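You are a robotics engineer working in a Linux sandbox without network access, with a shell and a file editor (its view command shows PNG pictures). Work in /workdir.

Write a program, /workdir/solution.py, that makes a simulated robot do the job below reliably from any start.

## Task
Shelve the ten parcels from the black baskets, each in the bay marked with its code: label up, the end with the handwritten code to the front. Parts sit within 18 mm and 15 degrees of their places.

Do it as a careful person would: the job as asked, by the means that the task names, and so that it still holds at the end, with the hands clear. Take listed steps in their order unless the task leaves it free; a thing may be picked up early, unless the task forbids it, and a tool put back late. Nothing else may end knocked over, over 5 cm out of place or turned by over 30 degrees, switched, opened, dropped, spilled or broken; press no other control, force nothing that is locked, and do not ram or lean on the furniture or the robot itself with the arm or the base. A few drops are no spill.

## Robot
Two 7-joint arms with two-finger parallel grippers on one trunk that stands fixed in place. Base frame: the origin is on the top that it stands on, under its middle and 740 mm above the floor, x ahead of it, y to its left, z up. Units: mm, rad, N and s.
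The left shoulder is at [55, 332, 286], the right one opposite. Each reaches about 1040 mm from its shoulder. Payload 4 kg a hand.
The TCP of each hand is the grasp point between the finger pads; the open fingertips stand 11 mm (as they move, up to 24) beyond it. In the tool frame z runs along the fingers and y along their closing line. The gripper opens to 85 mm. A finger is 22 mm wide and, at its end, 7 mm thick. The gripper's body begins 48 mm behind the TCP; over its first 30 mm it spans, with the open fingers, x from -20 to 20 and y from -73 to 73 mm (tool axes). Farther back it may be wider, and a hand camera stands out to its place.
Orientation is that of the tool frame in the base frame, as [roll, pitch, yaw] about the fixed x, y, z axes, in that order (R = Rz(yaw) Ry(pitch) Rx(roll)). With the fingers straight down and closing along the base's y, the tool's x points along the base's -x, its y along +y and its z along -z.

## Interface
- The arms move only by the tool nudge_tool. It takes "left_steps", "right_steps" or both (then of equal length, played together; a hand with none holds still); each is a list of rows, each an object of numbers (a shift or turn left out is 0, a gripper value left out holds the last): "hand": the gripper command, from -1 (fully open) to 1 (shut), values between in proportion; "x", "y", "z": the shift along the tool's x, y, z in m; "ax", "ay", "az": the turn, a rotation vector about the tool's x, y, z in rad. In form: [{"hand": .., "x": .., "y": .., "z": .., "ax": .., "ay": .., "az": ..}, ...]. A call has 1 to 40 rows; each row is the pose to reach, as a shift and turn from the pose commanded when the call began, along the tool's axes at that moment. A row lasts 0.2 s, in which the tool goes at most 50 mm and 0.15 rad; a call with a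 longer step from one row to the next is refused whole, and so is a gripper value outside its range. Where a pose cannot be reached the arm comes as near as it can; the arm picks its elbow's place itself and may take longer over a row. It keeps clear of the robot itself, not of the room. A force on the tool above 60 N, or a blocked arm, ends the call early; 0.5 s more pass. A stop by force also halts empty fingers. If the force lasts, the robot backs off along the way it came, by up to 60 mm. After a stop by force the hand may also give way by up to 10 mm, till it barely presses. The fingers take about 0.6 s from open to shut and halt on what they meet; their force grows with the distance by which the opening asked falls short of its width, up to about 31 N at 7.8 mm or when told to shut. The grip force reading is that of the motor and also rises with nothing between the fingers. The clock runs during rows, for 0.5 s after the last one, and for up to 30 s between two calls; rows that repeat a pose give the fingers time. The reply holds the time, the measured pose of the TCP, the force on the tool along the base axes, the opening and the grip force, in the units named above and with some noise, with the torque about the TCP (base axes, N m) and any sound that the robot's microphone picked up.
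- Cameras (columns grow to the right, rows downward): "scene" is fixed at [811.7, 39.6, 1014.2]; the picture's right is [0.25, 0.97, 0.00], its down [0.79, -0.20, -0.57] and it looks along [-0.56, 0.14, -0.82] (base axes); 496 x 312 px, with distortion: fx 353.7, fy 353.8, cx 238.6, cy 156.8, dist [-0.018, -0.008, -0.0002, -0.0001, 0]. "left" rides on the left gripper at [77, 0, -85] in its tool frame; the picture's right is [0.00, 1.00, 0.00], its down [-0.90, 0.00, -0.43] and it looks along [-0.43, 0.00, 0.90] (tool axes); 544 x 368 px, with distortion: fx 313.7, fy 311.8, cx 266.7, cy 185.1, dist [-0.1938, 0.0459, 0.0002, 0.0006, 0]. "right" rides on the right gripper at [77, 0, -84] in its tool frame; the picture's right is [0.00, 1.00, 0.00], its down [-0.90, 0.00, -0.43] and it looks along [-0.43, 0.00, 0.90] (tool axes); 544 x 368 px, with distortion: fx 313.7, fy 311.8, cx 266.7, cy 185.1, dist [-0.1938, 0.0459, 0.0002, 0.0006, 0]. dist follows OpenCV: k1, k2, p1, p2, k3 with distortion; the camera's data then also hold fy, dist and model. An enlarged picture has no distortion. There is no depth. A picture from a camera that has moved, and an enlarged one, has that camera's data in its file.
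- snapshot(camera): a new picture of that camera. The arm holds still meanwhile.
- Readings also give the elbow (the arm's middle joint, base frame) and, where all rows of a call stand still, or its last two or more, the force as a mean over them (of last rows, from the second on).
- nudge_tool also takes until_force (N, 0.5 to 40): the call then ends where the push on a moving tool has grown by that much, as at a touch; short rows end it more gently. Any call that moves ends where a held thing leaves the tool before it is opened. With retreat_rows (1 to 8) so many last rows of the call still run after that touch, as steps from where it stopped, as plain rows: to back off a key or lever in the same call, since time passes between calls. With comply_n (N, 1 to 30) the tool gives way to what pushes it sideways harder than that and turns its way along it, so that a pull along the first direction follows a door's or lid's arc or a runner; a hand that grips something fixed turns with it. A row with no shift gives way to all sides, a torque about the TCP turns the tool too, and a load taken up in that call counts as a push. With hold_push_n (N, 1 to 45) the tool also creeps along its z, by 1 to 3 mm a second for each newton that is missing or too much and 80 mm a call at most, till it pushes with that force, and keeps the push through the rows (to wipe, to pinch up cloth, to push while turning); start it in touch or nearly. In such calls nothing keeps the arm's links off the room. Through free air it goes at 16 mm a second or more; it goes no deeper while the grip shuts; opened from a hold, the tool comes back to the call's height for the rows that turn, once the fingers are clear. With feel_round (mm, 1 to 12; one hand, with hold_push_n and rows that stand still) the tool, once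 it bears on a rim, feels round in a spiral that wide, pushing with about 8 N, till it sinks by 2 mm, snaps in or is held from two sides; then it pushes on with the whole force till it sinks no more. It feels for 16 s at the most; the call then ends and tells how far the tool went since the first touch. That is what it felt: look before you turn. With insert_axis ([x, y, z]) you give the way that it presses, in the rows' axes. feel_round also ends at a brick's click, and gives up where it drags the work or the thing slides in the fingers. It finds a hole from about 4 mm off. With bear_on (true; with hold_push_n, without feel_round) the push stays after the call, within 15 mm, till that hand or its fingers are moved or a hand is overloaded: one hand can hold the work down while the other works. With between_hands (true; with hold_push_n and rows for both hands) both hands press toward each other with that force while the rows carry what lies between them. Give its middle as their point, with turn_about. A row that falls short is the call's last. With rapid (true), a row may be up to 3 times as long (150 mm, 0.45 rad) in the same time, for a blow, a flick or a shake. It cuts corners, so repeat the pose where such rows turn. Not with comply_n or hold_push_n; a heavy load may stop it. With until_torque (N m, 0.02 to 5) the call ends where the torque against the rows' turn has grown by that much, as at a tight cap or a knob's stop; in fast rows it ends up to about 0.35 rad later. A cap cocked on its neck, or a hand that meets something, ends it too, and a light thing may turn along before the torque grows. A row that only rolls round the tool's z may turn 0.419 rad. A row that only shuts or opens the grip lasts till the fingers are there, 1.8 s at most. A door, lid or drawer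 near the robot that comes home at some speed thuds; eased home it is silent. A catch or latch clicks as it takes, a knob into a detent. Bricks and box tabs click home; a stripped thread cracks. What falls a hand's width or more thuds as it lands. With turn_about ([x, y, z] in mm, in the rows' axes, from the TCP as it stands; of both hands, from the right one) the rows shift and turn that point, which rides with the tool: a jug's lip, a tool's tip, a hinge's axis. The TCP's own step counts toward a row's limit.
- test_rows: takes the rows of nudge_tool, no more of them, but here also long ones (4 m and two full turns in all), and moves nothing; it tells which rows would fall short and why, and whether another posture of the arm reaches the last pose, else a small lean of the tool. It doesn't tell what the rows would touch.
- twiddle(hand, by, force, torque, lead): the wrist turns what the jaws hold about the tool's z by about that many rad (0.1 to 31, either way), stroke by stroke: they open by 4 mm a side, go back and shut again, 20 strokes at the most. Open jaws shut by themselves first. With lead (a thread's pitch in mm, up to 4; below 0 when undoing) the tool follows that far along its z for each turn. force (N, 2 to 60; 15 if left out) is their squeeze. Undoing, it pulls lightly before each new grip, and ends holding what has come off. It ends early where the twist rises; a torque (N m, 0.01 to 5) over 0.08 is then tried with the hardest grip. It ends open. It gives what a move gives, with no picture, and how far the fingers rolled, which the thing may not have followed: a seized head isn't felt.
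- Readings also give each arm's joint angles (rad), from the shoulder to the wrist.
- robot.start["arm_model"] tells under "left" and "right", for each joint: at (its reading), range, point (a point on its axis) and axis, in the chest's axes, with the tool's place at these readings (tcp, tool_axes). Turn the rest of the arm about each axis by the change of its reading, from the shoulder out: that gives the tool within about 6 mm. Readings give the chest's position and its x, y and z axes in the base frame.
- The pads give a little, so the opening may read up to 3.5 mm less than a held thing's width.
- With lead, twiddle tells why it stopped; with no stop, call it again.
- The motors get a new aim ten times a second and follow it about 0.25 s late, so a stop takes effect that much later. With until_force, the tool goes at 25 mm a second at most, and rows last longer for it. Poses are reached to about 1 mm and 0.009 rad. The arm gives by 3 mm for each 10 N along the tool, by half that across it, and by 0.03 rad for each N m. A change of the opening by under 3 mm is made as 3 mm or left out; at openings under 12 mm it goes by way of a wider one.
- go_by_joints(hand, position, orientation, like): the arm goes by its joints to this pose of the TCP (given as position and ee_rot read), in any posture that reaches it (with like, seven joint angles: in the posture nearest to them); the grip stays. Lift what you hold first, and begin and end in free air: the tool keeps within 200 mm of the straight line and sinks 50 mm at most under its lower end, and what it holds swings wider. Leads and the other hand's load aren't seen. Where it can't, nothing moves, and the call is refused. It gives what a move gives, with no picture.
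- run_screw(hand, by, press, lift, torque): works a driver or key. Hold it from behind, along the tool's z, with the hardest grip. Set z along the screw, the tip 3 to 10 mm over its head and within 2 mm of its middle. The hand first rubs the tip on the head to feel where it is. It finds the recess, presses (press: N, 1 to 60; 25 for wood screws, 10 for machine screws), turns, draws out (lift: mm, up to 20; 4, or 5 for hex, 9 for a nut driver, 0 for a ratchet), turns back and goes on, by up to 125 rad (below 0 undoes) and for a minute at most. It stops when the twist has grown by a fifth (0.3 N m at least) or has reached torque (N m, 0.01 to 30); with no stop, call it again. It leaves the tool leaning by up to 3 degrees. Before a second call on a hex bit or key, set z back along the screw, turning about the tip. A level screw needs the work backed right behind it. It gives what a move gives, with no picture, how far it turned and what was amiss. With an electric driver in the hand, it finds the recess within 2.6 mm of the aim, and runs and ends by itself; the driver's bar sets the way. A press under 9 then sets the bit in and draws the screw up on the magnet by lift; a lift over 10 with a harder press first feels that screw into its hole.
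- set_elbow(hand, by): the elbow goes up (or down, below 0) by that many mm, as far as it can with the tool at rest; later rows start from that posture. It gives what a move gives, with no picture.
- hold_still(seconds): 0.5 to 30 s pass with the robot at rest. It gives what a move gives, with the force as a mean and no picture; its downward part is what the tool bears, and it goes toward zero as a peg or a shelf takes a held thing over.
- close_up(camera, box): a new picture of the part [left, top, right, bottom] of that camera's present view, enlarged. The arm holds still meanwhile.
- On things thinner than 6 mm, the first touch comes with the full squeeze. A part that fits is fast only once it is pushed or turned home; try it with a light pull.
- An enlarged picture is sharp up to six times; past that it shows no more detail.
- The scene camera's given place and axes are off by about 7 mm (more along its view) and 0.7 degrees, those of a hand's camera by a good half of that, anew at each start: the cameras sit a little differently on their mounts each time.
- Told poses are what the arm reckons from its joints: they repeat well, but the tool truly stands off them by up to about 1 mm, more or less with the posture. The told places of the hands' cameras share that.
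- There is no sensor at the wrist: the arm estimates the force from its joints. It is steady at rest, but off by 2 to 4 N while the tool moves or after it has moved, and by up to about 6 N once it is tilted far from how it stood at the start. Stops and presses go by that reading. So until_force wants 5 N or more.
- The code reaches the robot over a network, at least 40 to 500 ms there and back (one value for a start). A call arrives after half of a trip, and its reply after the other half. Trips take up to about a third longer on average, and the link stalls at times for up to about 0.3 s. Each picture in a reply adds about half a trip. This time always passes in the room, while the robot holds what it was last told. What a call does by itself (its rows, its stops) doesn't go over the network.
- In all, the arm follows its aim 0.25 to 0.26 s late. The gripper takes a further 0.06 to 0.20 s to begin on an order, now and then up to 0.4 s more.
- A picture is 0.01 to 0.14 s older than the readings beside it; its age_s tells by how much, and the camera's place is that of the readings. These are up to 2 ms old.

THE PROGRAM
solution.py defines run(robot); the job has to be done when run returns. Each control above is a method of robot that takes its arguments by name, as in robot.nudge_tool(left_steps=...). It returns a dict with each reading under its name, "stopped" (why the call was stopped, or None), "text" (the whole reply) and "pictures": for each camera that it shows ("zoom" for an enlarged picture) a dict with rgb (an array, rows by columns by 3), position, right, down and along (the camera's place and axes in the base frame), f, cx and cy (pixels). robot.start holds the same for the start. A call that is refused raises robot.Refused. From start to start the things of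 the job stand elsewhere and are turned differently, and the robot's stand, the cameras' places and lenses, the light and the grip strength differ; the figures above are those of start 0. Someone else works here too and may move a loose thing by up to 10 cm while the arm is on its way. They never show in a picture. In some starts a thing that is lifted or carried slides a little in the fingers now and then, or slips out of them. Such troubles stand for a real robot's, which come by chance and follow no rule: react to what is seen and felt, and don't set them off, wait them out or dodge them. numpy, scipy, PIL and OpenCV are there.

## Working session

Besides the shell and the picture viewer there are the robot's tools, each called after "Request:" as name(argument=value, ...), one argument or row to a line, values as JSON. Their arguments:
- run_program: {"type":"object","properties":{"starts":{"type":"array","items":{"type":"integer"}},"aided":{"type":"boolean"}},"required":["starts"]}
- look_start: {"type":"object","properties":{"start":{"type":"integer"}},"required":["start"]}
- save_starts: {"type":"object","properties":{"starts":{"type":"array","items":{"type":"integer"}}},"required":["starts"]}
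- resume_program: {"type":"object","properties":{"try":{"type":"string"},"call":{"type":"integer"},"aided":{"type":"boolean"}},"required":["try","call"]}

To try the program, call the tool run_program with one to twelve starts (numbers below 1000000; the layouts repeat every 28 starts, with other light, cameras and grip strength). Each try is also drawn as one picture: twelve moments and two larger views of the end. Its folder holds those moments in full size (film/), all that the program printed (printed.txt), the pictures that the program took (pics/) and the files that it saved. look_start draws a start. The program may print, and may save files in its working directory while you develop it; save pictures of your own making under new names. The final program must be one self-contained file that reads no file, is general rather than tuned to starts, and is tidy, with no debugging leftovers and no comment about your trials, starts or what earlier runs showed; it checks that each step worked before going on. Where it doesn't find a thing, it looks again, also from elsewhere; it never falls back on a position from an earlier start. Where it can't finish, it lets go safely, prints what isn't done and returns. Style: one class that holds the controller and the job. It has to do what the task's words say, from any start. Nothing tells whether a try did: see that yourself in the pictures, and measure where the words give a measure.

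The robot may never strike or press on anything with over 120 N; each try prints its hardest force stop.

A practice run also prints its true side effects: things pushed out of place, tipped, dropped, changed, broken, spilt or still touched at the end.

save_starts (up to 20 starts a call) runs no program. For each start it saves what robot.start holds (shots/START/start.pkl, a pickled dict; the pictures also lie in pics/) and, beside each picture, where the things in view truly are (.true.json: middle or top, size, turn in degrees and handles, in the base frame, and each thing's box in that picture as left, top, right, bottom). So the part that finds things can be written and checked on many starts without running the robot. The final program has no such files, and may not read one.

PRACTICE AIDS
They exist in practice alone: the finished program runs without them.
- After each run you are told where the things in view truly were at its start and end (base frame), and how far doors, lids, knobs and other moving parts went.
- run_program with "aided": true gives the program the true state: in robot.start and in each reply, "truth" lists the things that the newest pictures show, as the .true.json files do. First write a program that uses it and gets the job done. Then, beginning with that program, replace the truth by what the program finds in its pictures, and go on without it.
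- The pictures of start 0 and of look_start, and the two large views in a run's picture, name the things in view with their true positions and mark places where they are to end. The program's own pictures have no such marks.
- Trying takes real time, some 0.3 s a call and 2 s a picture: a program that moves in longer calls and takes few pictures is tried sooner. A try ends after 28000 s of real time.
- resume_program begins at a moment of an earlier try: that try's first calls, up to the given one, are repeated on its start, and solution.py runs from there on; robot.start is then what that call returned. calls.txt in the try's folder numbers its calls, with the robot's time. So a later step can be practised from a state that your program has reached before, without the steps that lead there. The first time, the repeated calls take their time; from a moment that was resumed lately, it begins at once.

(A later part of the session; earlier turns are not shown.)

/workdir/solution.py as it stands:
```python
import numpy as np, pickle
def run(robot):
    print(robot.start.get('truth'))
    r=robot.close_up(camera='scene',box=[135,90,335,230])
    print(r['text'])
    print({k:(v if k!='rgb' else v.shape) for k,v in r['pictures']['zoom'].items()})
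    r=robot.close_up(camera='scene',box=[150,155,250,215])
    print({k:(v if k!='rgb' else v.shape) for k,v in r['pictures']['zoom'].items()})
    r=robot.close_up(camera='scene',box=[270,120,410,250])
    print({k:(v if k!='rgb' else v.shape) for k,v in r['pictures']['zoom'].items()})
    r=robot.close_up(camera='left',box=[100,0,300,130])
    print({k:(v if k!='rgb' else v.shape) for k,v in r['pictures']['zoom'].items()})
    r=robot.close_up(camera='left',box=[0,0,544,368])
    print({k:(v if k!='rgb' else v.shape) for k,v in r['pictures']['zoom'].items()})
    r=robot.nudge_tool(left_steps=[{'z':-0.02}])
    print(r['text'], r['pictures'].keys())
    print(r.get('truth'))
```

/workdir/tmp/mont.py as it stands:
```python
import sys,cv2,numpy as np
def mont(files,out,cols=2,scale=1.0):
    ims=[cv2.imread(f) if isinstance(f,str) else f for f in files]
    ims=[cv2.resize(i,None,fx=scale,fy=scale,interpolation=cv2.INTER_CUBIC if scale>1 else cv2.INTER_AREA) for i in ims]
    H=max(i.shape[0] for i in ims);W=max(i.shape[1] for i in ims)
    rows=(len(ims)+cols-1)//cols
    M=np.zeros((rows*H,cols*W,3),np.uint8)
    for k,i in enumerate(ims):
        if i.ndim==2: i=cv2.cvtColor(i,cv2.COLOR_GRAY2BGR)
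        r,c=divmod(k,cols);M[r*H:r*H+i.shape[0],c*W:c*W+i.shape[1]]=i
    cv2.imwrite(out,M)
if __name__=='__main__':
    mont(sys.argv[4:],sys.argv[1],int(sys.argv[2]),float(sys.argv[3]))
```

View /workdir/tmp/m.png

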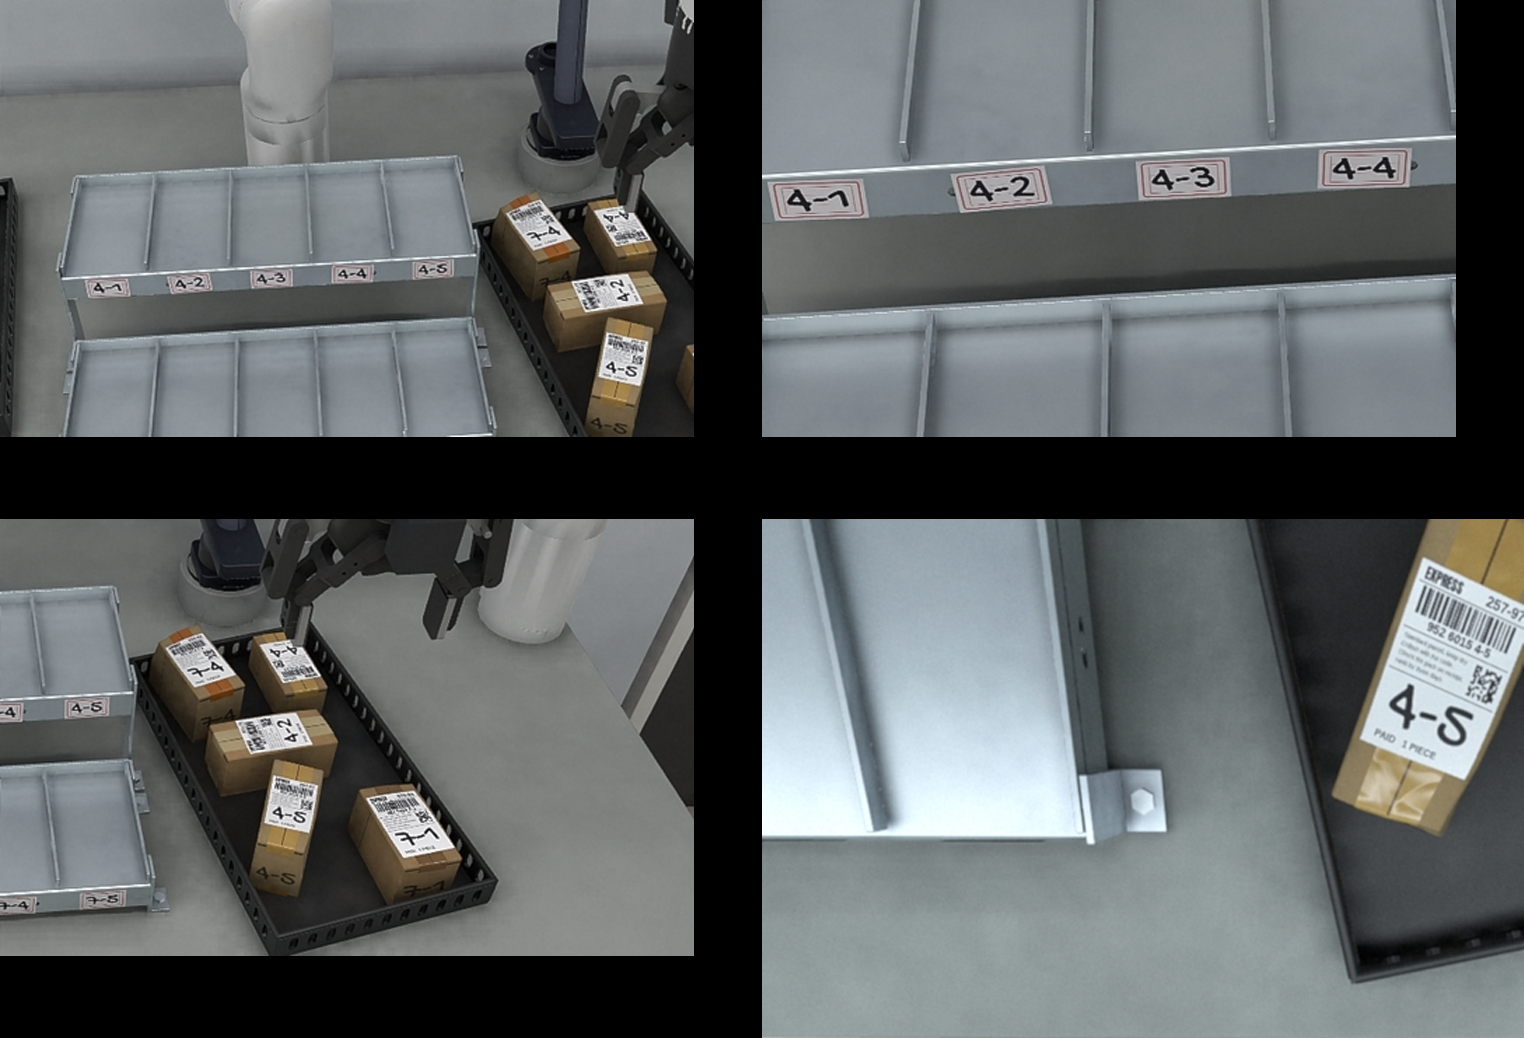

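```bash
cd /workdir; cat > tmp/lay.py <<'E'
import pickle,cv2,numpy as np,json
ims=[]
for i in range(28):
    T=json.load(open(f'shots/{i}/pics/000_scene.true.json'))['things']
    print(i,' | '.join(f"{t['centre'][0]:.0f},{t['centre'][1]:.0f},{t['yaw']:.0f}" for t in T), set(t['tilt'] for t in T), hash(tuple(tuple(t['size']) for t in T))%1000)
    im=np.full((330,800,3),255,np.uint8)
    def P(x,y): return (int(400+y*0.45),int(60+x*0.45))
    for t in T[::-1]:
        a=np.radians(t['yaw']);u=np.array([np.cos(a),np.sin(a)]);v=np.array([-u[1],u[0]]);c=np.array(t['centre'][:2])
        pts=[P(*(c+u*sx*t['size'][0]/2+v*sy*t['size'][1]/2)) for sx,sy in((1,1),(1,-1),(-1,-1),(-1,1))]
        cv2.polylines(im,[np.array(pts)],True,(0,0,0),1)
        if t['size'][0]<100: cv2.line(im,pts[1],pts[2],(0,0,255),2)
    for y in(330,-330): cv2.circle(im,P(60,y),20,(255,0,0),1)
    cv2.putText(im,str(i),(390,30),0,1,(0,0,0),2)
    ims.append(im[:300])
import sys; sys.path.insert(0,'tmp')
from mont import mont
mont(ims,'tmp/m.png',3,0.66)
E
python3 tmp/lay.py
```

```text
0 404,-163,-101 | 407,-81,-93 | 290,-130,-177 | 193,-165,101 | 176,-82,88 | 362,601,-79 | 349,693,95 | 240,627,12 | 134,566,102 | 119,657,-85 | 240,629,99 | 290,-128,90 {0} 544
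1 394,-202,83 | 413,-111,-102 | 289,-141,174 | 170,-167,-95 | 185,-75,79 | 365,569,-96 | 381,660,78 | 257,630,-5 | 138,603,85 | 150,696,-102 | 257,632,82 | 289,-139,81 {0} 544
2 348,-764,93 | 350,-671,-92 | 234,-723,-176 | 121,-771,-85 | 119,-678,89 | 388,-23,-91 | 394,70,83 | 274,27,0 | 158,-11,90 | 189,80,-97 | 274,29,87 | 234,-721,91 {0} 544
3 364,-651,-69 | 369,-568,-87 | 257,-630,-171 | 150,-686,-80 | 139,-594,94 | 387,48,-103 | 413,137,71 | 309,106,165 | 165,108,78 | 165,204,-22 | 257,-628,96 | 287,123,75 {0} 544
4 383,-145,97 | 378,-52,-88 | 266,-111,-172 | 137,-160,-176 | 148,-73,93 | 335,601,-83 | 334,689,105 | 216,636,8 | 106,583,98 | 97,675,-89 | 266,-109,95 | 216,638,95 {0} 544
5 273,-783,79 | 318,-696,-19 | 173,-698,-34 | 51,-734,-99 | 71,-643,75 | 378,1,-82 | 370,94,92 | 258,33,9 | 150,-23,99 | 138,69,-88 | 172,-713,77 | 258,35,96 {0} 544
6 364,-155,96 | 360,-62,-89 | 247,-121,-173 | 138,-175,-82 | 130,-82,92 | 294,547,-108 | 346,626,164 | 201,629,-17 | 100,635,-98 | 109,714,-114 | 247,-119,94 | 201,631,70 {0} 544
7 392,-699,90 | 398,-606,-95 | 279,-633,-17 | 165,-693,-88 | 167,-600,86 | 408,-8,-89 | 412,85,85 | 293,38,2 | 178,-4,92 | 179,89,-95 | 280,-650,88 | 293,40,89 {0} 544
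8 405,-134,93 | 406,-41,-92 | 290,-93,-176 | 178,-140,-85 | 175,-47,89 | 346,578,-80 | 335,671,94 | 225,607,11 | 118,548,101 | 104,640,-86 | 290,-91,91 | 225,609,98 {0} 544
9 315,-768,100 | 305,-675,-85 | 196,-741,-169 | 90,-801,-78 | 76,-709,96 | 365,-21,67 | 387,80,98 | 266,-11,-172 | 172,-66,108 | 158,34,-82 | 195,-739,98 | 281,11,102 {0} 544
10 316,-758,80 | 339,-668,-105 | 214,-692,171 | 86,-697,-115 | 113,-620,76 | 378,-51,-93 | 387,42,81 | 266,4,-2 | 171,-33,-17 | 155,62,-99 | 266,6,85 | 215,-690,78 {0} 544
11 375,-194,80 | 397,-103,-105 | 272,-128,171 | 152,-148,-98 | 171,-57,76 | 315,545,-96 | 311,654,73 | 206,605,-5 | 88,576,85 | 126,665,-159 | 207,607,82 | 272,-126,78 {0} 544
12 374,-139,89 | 382,-47,-96 | 262,-90,180 | 147,-128,-89 | 151,-35,85 | 314,565,-104 | 342,654,70 | 215,640,-13 | 93,630,77 | 118,719,-110 | 262,-88,87 | 216,642,74 {0} 544
13 374,-179,82 | 393,-88,-103 | 269,-118,173 | 150,-143,-96 | 165,-51,78 | 343,562,-87 | 343,655,87 | 215,598,176 | 113,560,94 | 110,653,-93 | 226,607,91 | 269,-116,80 {0} 544
14 366,-814,77 | 394,-725,-108 | 268,-743,168 | 147,-757,-101 | 170,-667,73 | 380,24,-77 | 364,115,97 | 258,45,14 | 155,-21,104 | 135,70,-83 | 268,-741,75 | 257,47,101 {0} 544
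15 323,-741,93 | 327,-636,-94 | 208,-700,-176 | 96,-748,-85 | 94,-655,89 | 379,-40,-87 | 354,63,-72 | 262,2,4 | 149,-45,94 | 146,48,-93 | 208,-698,91 | 262,4,91 {0} 544
16 381,-141,91 | 385,-48,-94 | 267,-96,-178 | 137,-134,169 | 154,-46,87 | 301,544,-104 | 329,633,70 | 202,620,-13 | 81,609,77 | 105,699,-110 | 267,-94,89 | 203,622,74 {0} 544
17 280,-784,82 | 280,-691,163 | 175,-722,173 | 56,-747,-96 | 70,-655,78 | 414,-33,-89 | 391,71,88 | 282,29,174 | 184,-27,92 | 186,66,-95 | 300,16,89 {0} 439
18 342,-665,102 | 329,-573,-83 | 222,-642,-167 | 119,-706,-76 | 114,-610,102 | 424,100,-87 | 424,193,87 | 307,143,4 | 194,97,94 | 191,190,-93 | 222,-640,100 | 307,145,91 {0} 544
19 390,-707,93 | 392,-614,-92 | 276,-666,-176 | 190,-718,166 | 161,-620,89 | 382,15,-88 | 384,108,86 | 266,60,3 | 152,16,93 | 151,109,-94 | 275,-664,91 | 266,62,90 {0} 544
20 314,-637,95 | 311,-544,-90 | 197,-601,-174 | 87,-652,-83 | 81,-559,91 | 385,59,-91 | 391,151,83 | 271,109,0 | 155,71,90 | 158,164,-97 | 197,-599,93 | 271,111,87 {0} 544
21 341,-777,90 | 347,-684,-95 | 228,-730,-179 | 114,-771,-88 | 116,-678,86 | 371,-6,-86 | 371,87,88 | 254,35,5 | 142,-13,95 | 138,80,-92 | 228,-728,88 {0} 439
22 315,-746,88 | 325,-653,-97 | 204,-694,179 | 72,-747,83 | 94,-638,84 | 377,-27,-96 | 357,68,1 | 268,33,-5 | 149,5,85 | 153,102,-22 | 204,-692,86 | 268,35,82 {0} 544
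23 340,-769,92 | 342,-676,-93 | 225,-727,-177 | 113,-773,-86 | 111,-680,88 | 429,-52,-85 | 426,41,89 | 294,-5,1 | 199,-62,96 | 194,31,-91 | 311,-10,93 | 225,-725,90 {0} 544
24 407,-151,99 | 399,-59,-86 | 289,-123,-170 | 182,-182,-79 | 170,-90,95 | 286,586,-83 | 279,679,91 | 166,621,8 | 57,566,98 | 47,659,-89 | 289,-121,97 {0} 439
25 352,-740,93 | 353,-647,-92 | 237,-700,-176 | 114,-726,82 | 134,-637,105 | 368,17,-100 | 388,96,88 | 272,43,5 | 160,-6,95 | 155,87,-92 | 237,-698,91 | 272,45,92 {0} 544
26 403,-115,92 | 398,-41,-89 | 285,-99,-173 | 176,-152,-82 | 168,-59,92 | 346,627,-72 | 322,717,102 | 235,647,-163 | 124,566,109 | 98,655,-78 | 221,641,106 | 285,-97,94 {0} 544
27 382,-756,99 | 374,-664,-86 | 263,-727,-170 | 156,-784,-79 | 145,-692,95 | 387,-21,-81 | 378,71,93 | 266,10,10 | 158,-47,100 | 147,45,-87 | 266,12,97 | 263,-725,97 {0} 544
```

View /workdir/tmp/m.png

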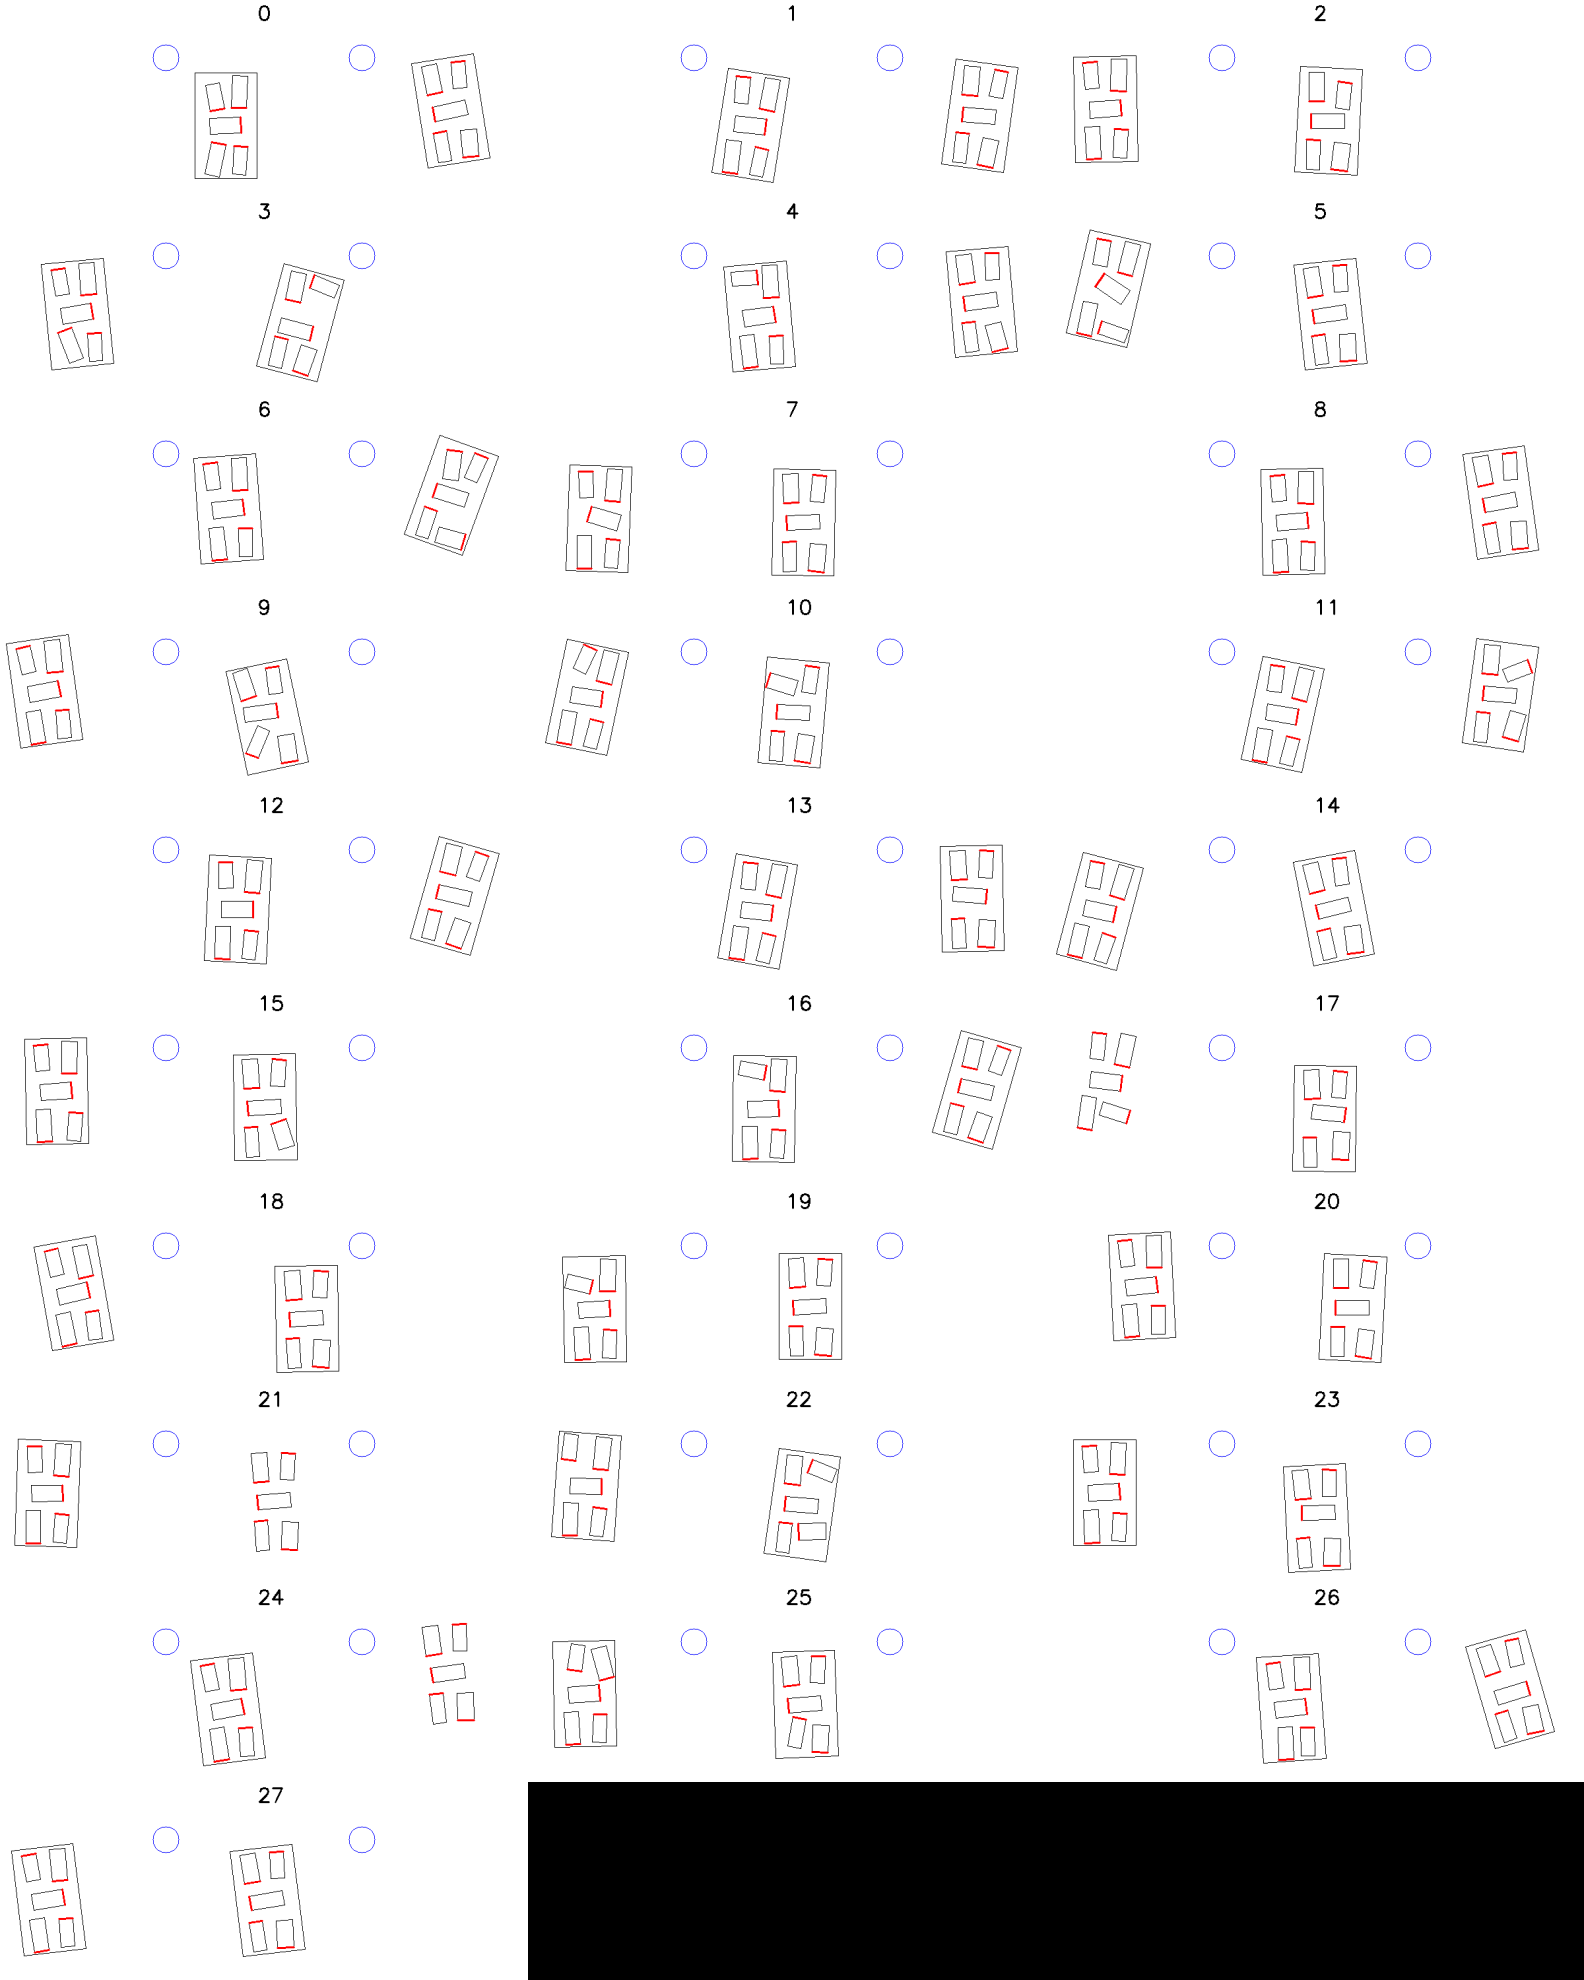

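```bash
cd /workdir; mkdir -p dev; cat > dev/base.py <<'E'
import numpy as np, cv2, pickle, time
from scipy.spatial.transform import Rotation as Rot

def Rz(a): return Rot.from_rotvec([0,0,a]).as_matrix()
def down(yaw,pitch=0.0):
    """tool x along heading yaw, fingers down; pitch>0 tips the fingers toward -tool x"""
    R=Rz(yaw)@np.diag([1.,-1,-1])
    return R@Rot.from_rotvec([0,-pitch,0]).as_matrix()
class Dev:
    def __init__(s,robot):
        s.r=robot; s.last=robot.start; s.log=[]
    def pose(s,h):
        return np.array(s.last[h+'_position'],float),Rot.from_euler('xyz',s.last[h+'_ee_rot']).as_matrix()
    def move(s,h,p,R=None,hand=None,turn=None,step=45,**kw):
        p0,R0=s.pose(h); p=np.array(p,float)
        if R is None: R=R0
        rv=Rot.from_matrix(R0.T@R).as_rotvec()
        if turn is not None and abs(rv[2])>1 and np.sign(rv[2])!=turn:
            a=np.linalg.norm(rv); rv=rv/a*(a-2*np.pi)
        n=int(max(np.linalg.norm(p-p0)/step,np.linalg.norm(rv)/0.14))+1
        if np.linalg.norm(rv)>2.5:
            s.move(h,(p+p0)/2,R0@Rot.from_rotvec(rv/2).as_matrix(),hand,step=step); return s.move(h,p,R,hand,step=step)
        rows=[]
        for i in list(range(1,n+1))+[n]:
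            d=R0.T@(p-p0)*i/n/1000; w=rv*i/n
            row=dict(x=d[0],y=d[1],z=d[2],ax=w[0],ay=w[1],az=w[2])
            row={k:float(v) for k,v in row.items()}
            if hand is not None: row['hand']=hand
            rows.append(row)
        s.last=s.r.nudge_tool(**{h+'_steps':rows},**kw)
        print(h,'->',np.round(p),'at',s.last[h+'_position'],'q',s.last[h+'_joint angles'],'gap',s.last[h+'_finger_gap'],s.last['stopped'],'t',s.last['t'])
        return s.last
    def shot(s,cam,box=None,tag=''):
        r=s.r.snapshot(camera=cam) if box is None else s.r.close_up(camera=cam,box=box)
        p=dict(r['pictures'][cam if box is None else 'zoom']); p['tag']=tag; p['cam']=cam
        p['read']={k:v for k,v in s.last.items() if k not in('pictures',)}
        s.log.append(p); return p
    def save(s): pickle.dump(s.log,open('log.pkl','wb'))
E
cat > dev/e1.py <<'E'
def run(robot):
    d=Dev(robot)
    d.move('left',[500,-100,330],down(0),turn=-1)
    for p,yaw,pit in [([450,-365,330],0,0),([300,-365,330],0,-0.2),([450,-480,220],0,0.2),([450,-250,220],0,0.2),([520,-365,180],0,0.5),([300,-230,280],0,-0.2),([300,-480,280],0,-0.2),([300,-130,220],np.pi/2,0.4)]:
        d.move('left',p,down(yaw,pit))
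        d.shot('left'); d.shot('left',[122,30,422,233])
    d.save()
E
cat dev/base.py dev/e1.py > solution.py
```

```text
(no output)
```

Request:
run_program(
  starts=[9],
)

```text
start 9: the program ran to its end; ended at 27 s after 26 calls; force stops 0; side effects: none; picture: runs/005_start9/film.png
truly, at the start (base frame, mm): coded parcel middle [315.0, -768.0, 35.0], turned 100.0 degrees; coded parcel middle [305.0, -675.0, 28.0], turned -85.0 degrees; coded parcel middle [196.0, -741.0, 39.0], turned -169.0 degrees; coded parcel middle [90.0, -801.0, 32.0], turned -78.0 degrees; coded parcel middle [76.0, -709.0, 27.0], turned 96.0 degrees; coded parcel middle [365.0, -21.0, 37.0], turned 67.0 degrees; coded parcel middle [387.0, 80.0, 33.0], turned 98.0 degrees; coded parcel middle [266.0, -11.0, 30.0], turned -172.0 degrees; coded parcel middle [172.0, -66.0, 36.0], turned 108.0 degrees; coded parcel middle [158.0, 34.0, 26.0], turned -82.0 degrees; sorting basket middle [195.0, -739.0, 17.0], turned 98.0 degrees; sorting basket middle [281.0, 11.0, 17.0], turned 102.0 degrees
truly, at the end (base frame, mm): coded parcel middle [315.0, -768.0, 35.0], turned 100.0 degrees; coded parcel middle [305.0, -675.0, 28.0], turned -85.0 degrees; coded parcel middle [196.0, -741.0, 39.0], turned -169.0 degrees; coded parcel middle [90.0, -801.0, 32.0], turned -78.0 degrees; coded parcel middle [76.0, -709.0, 27.0], turned 96.0 degrees; coded parcel middle [365.0, -21.0, 37.0], turned 67.0 degrees; coded parcel middle [387.0, 80.0, 33.0], turned 98.0 degrees; coded parcel middle [266.0, -11.0, 30.0], turned -172.0 degrees; coded parcel middle [172.0, -66.0, 36.0], turned 108.0 degrees; coded parcel middle [158.0, 34.0, 26.0], turned -82.0 degrees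; sorting basket middle [281.0, 11.0, 17.0], turned 102.0 degrees; sorting basket middle [195.0, -739.0, 17.0], turned 98.0 degrees
left -> [479. -70. 348.] at [479.0, -70.8, 348.4] q [0.915, 0.7, 0.419, 0.738, -0.264, 1.74, 0.937] gap 85.3 None t 3.2
left -> [ 500. -100.  330.] at [500.2, -99.5, 329.9] q [0.937, 0.846, 0.656, 0.55, -0.494, 1.833, -0.602] gap 85.3 None t 6.3
left -> [ 450. -365.  330.] at [487.6, -155.1, 328.4] q [0.859, 1.045, 0.564, 0.045, -0.555, 2.053, -0.833] gap 85.3 None t 8.1
left -> [ 300. -365.  330.] at [433.2, -214.0, 327.9] q [1.009, 1.052, 1.023, 0.024, -0.96, 2.032, -0.965] gap 85.3 None t 12.3
left -> [ 450. -480.  220.] at [433.4, -214.6, 327.3] q [1.009, 1.054, 1.023, 0.024, -0.96, 2.03, -0.965] gap 85.3 None t 13.3
left -> [ 450. -250.  220.] at [434.0, -218.6, 308.2] q [0.997, 1.082, 1.112, 0.028, -1.091, 2.021, -0.967] gap 85.3 None t 16.7
left -> [ 520. -365.  180.] at [434.7, -218.8, 307.2] q [0.997, 1.082, 1.11, 0.03, -1.089, 2.021, -0.965] gap 85.3 None t 17.8
left -> [ 300. -230.  280.] at [300.1, -229.3, 280.7] q [1.724, 0.935, 1.344, 0.972, -0.789, 1.606, -0.749] gap 85.3 None t 20.1
left -> [ 300. -480.  280.] at [299.6, -319.9, 279.1] q [1.335, 1.134, 1.295, 0.04, -1.066, 1.93, -1.213] gap 85.3 None t 22.8
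left -> [ 300. -130.  220.] at [300.4, -130.1, 219.8] q [1.817, 0.84, 1.555, 1.808, -1.264, 1.389, -1.576] gap 85.3 None t 26.4
```

```bash
cd /workdir; ls runs/005_start9 runs/005_start9/pics | head -60 | tr '\n' ' '; python3 tmp/mont.py tmp/m.png 3 1.0 $(ls runs/005_start9/pics/*_left.png | tail -8)
```

```text
runs/005_start9: calls.txt film film.png log.pkl pics printed.txt solution.py  runs/005_start9/pics: 000_left.json 000_left.png 000_right.json 000_right.png 000_scene.json 000_scene.png 005_left.json 005_left.png 006_zoom.json 006_zoom.png 009_left.json 009_left.png 010_zoom.json 010_zoom.png 012_left.json 012_left.png 013_zoom.json 013_zoom.png 015_left.json 015_left.png 016_zoom.json 016_zoom.png 019_left.json 019_left.png 020_zoom.json 020_zoom.png 022_left.json 022_left.png 023_zoom.json 023_zoom.png 025_left.json 025_left.png 026_zoom.json 026_zoom.png 029_left.json 029_left.png 030_zoom.json 030_zoom.png 
```

View /workdir/tmp/m.png

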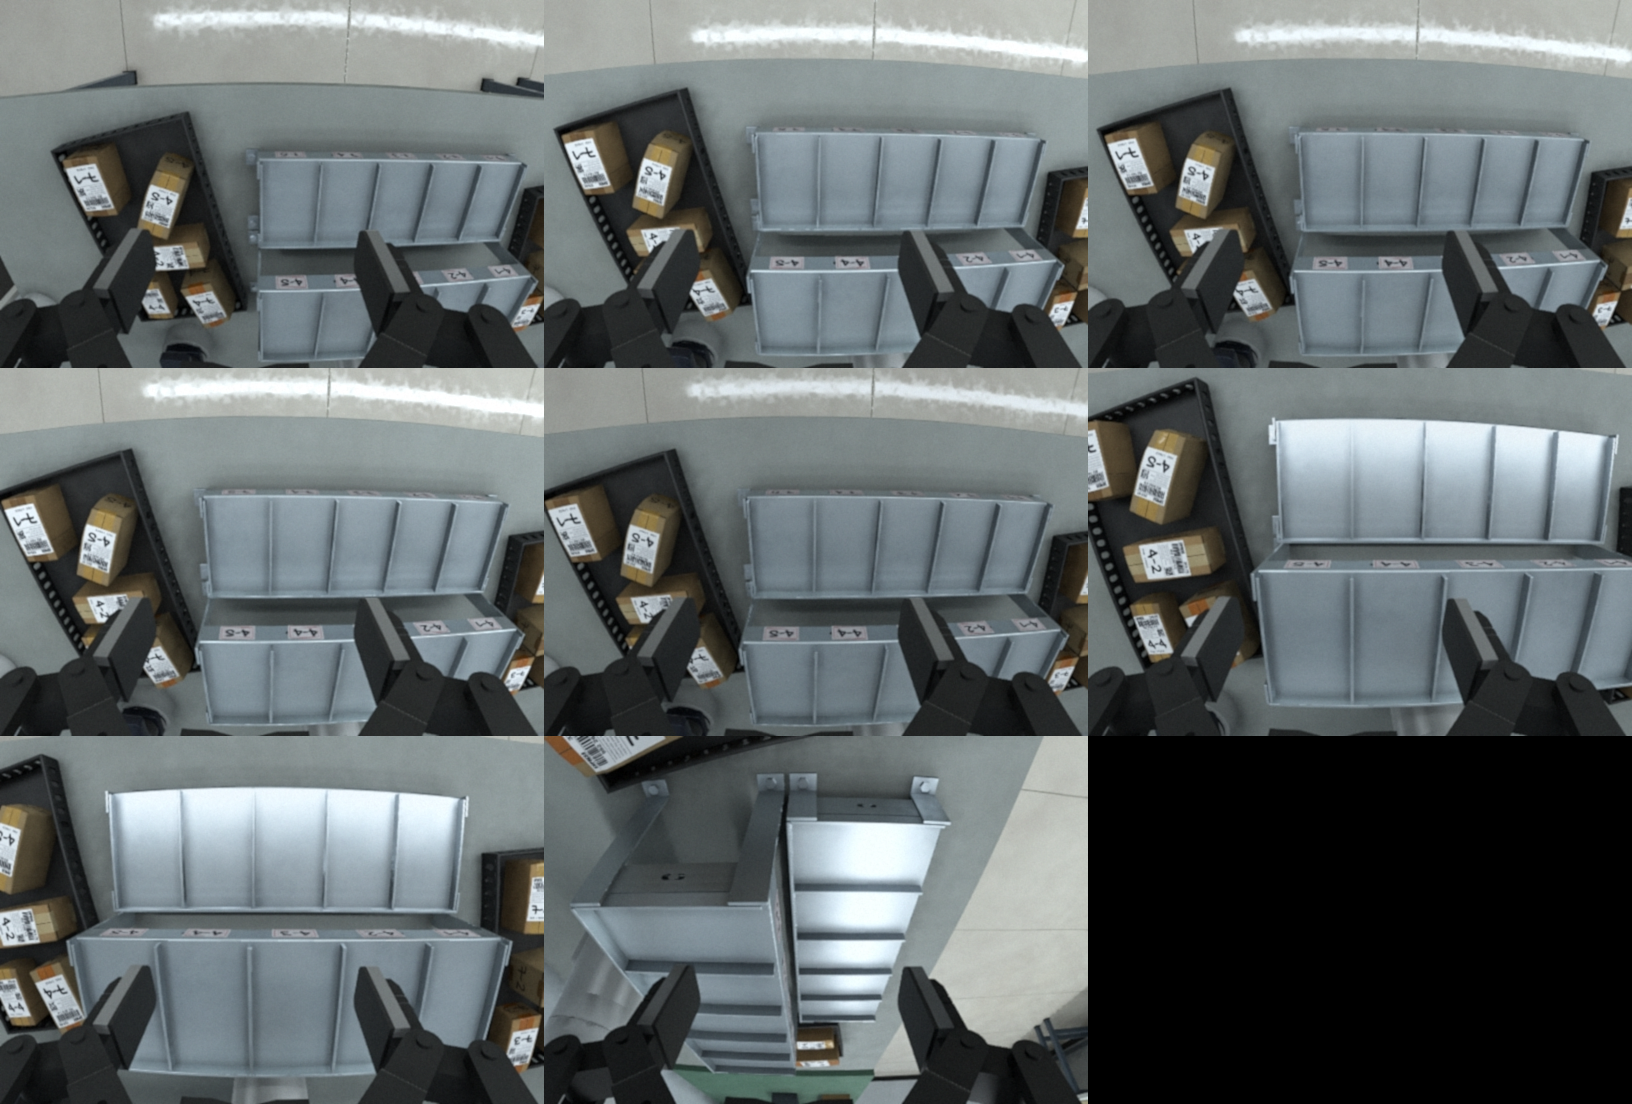

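```bash
cd /workdir; cat > dev/geo.py <<'E'
import numpy as np,cv2,pickle
def K(p): return np.array([[p['f'],0,p['cx']],[0,p.get('fy',p['f']),p['cy']],[0,0,1.]])
def axes(p): return np.array([p['right'],p['down'],p['along']],float).T
def ray(p,uv):
    uv=np.array(uv,float).reshape(-1,1,2)
    n=cv2.undistortPointsIter(uv,K(p),np.array(p.get('dist',[0]*5),float),None,None,(3,30,1e-6)).reshape(-1,2)
    d=np.c_[n,np.ones(len(n))]@axes(p).T
    return d/np.linalg.norm(d,axis=1)[:,None]
def proj(p,X):
    X=(np.array(X,float).reshape(-1,3)-p['position'])@axes(p)
    return cv2.projectPoints(X,np.zeros(3),np.zeros(3),K(p),np.array(p.get('dist',[0]*5),float))[0].reshape(-1,2)
def tri(obs):
    A=np.zeros((3,3));b=np.zeros(3)
    for p,uv in obs:
        d=ray(p,uv)[0];M=np.eye(3)-np.outer(d,d);A+=M;b+=M@p['position']
    X=np.linalg.solve(A,b)
    return X,[np.round(proj(p,X)[0]-uv,1).tolist() for p,uv in obs]
def onz(p,uv,z):
    d=ray(p,uv);return p['position']+d*((z-p['position'][2])/d[:,2])[:,None]
E
cat > tmp/t.py <<'E'
import sys;sys.path.insert(0,'dev')
from geo import *
L=pickle.load(open('runs/005_start9/log.pkl','rb'))[::2]
for n,o in dict(lf=[(0,260,153),(6,112,57),(5,189,52),(7,396,82)],lb=[(0,259,247),(6,118,175),(5,193,173),(7,250,86)],uf=[(0,259,291),(6,72,205),(5,168,205),(7,226,168)],ub=[(0,259,360),(5,182,335),(7,32,172)],uf2=[(6,506,205),(0,532,279),(3,522,268)],lf2=[(6,463,62),(0,524,163),(3,505,133)]).items():
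    X,r=tri([(L[i],(u,v)) for i,u,v in o]);print(n,X.round(),r)
E
python3 tmp/t.py
```

```text
lf [ 420. -151.   32.] [[1.8, 6.1], [2.9, 0.9], [2.9, 0.5], [12.2, -7.6]]
lb [ 289. -151.   49.] [[3.7, 1.4], [-2.0, -0.0], [0.2, 0.7], [2.8, -5.3]]
uf [ 281. -151.  138.] [[2.7, 6.1], [-0.4, -0.6], [1.2, -0.2], [8.0, -10.6]]
ub [ 155. -149.  146.] [[2.4, 2.3], [-2.3, -0.4], [2.6, -4.6]]
uf2 [ 279. -538.  138.] [[-1.0, 0.8], [2.5, 1.8], [-1.9, -2.2]]
lf2 [ 420. -545.   34.] [[-0.5, 0.0], [0.3, -0.6], [0.2, 0.8]]
```

```bash
cd /workdir; cat >> dev/base.py <<'E'
    def fk(s,h,q):
        m=s.r.start['arm_model'][h]
        R=np.eye(3);t=np.zeros(3);J=[]
        for qi,q0,pt,ax in zip(q,m['at'],m['point'],m['axis']):
            ax=np.array(ax)/np.linalg.norm(ax);pt=np.array(pt)
            J.append((R@pt+t,R@ax))
            Ri=Rot.from_rotvec(ax*(qi-q0)).as_matrix()
            t=t+R@(pt-Ri@pt);R=R@Ri
        c=np.array(s.r.start['chest position'])
        p=R@m['tcp']+t
        Jm=np.array([np.r_[np.cross(a,p-o),a*300] for o,a in J]).T
        return p+c,R@np.array(m['tool_axes']).T,Jm
    def ik(s,h,p,R):
        m=s.r.start['arm_model'][h];lo,hi=np.array(m['range']).T
        b=np.array(m['point'][0]);q1=np.arctan2(p[1]-b[1],p[0]-b[0])*m['axis'][0][2]
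        best=None
        for q7 in(-2,0,2):
            q=np.array([q1,0.3,0,1.6,0,1.2,q7])
            for it in range(60):
                pp,RR,J=s.fk(h,q)
                e=np.r_[p-pp,300*Rot.from_matrix(R@RR.T).as_rotvec()]
                A=np.vstack([J,[0,0,20,0,0,0,0]]);e2=np.r_[e,-20*q[2]]
                dq=np.linalg.solve(A.T@A+25*np.eye(7),A.T@e2)
                q=np.clip(q+np.clip(dq,-.4,.4),lo+.02,hi-.02)
                if np.abs(dq).max()<1e-4:break
            c=np.linalg.norm(e)+abs(q[2])*5+abs(q[6])*.1
            if best is None or c<best[0]:best=(c,q,np.linalg.norm(e))
        return best[1],best[2]
    def go(s,h,p,R):
        p=np.array(p,float);q,e=s.ik(h,p,R);t0=s.last['t']
        try:
            s.last=s.r.go_by_joints(hand=h,position=[float(v) for v in p],orientation=[float(v) for v in Rot.from_matrix(R).as_euler('xyz')],like=[float(v) for v in q])
        except s.r.Refused as ex:
            print('refused',np.round(p),q.round(2),round(e,1),ex);return False
        print(h,'go',np.round(p),q.round(2),round(e,1),'at',s.last[h+'_position'],np.round(s.last[h+'_joint angles'],2),s.last['stopped'],'dt',round(s.last['t']-t0,1))
        return True
    def eye(s,h,c,yaw,pitch):
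        R=down(yaw,pitch);return s.go(h,np.array(c)-R@[77,0,-85],R)
E
cat > dev/e2.py <<'E'
def run(robot):
    d=Dev(robot)
    T=robot.start['truth']
    P=np.array([t['centre'] for t in T if 'parcel' in t['name']])
    mid=P.mean(0); h='left' if mid[1]>0 else 'right'; o='right' if h=='left' else 'left'; sg=1 if h=='left' else -1
    d.go(o,[200,-sg*650,380],down(np.pi))
    d.shot('scene',tag='scene')
    A=P[P[:,1]>mid[1]].mean(0);B=P[P[:,1]<mid[1]].mean(0)
    if sg<0:A,B=B,A
    def basket(c):
        for dx,dy,yaw in[(-90,0,np.pi/2),(90,0,np.pi/2),(0,60*sg,-np.pi/2),(0,0,0)]:
            if d.eye(h,[c[0]+dx,c[1]+dy,380],yaw,-0.25): d.shot(h,tag='basket');d.shot(h,[92,0,452,245],tag='basketz')
    basket(A)
    y=(A[1]+B[1])/2
    for c,yaw,pit in [([560,y,400],0,0.3),([560,y+110,290],0,0.5),([560,y-110,290],0,0.5),([340,y,480],0,-0.2),([330,y-60,480],np.pi/2,-0.2),([330,y+60,480],-np.pi/2,-0.2)]:
        if d.eye(h,c,yaw,pit): d.shot(h,tag='rack');d.shot(h,[92,0,452,245],tag='rackz')
    basket(B)
    d.save()
E
cat dev/base.py dev/e2.py > solution.py
```

```text
(no output)
```

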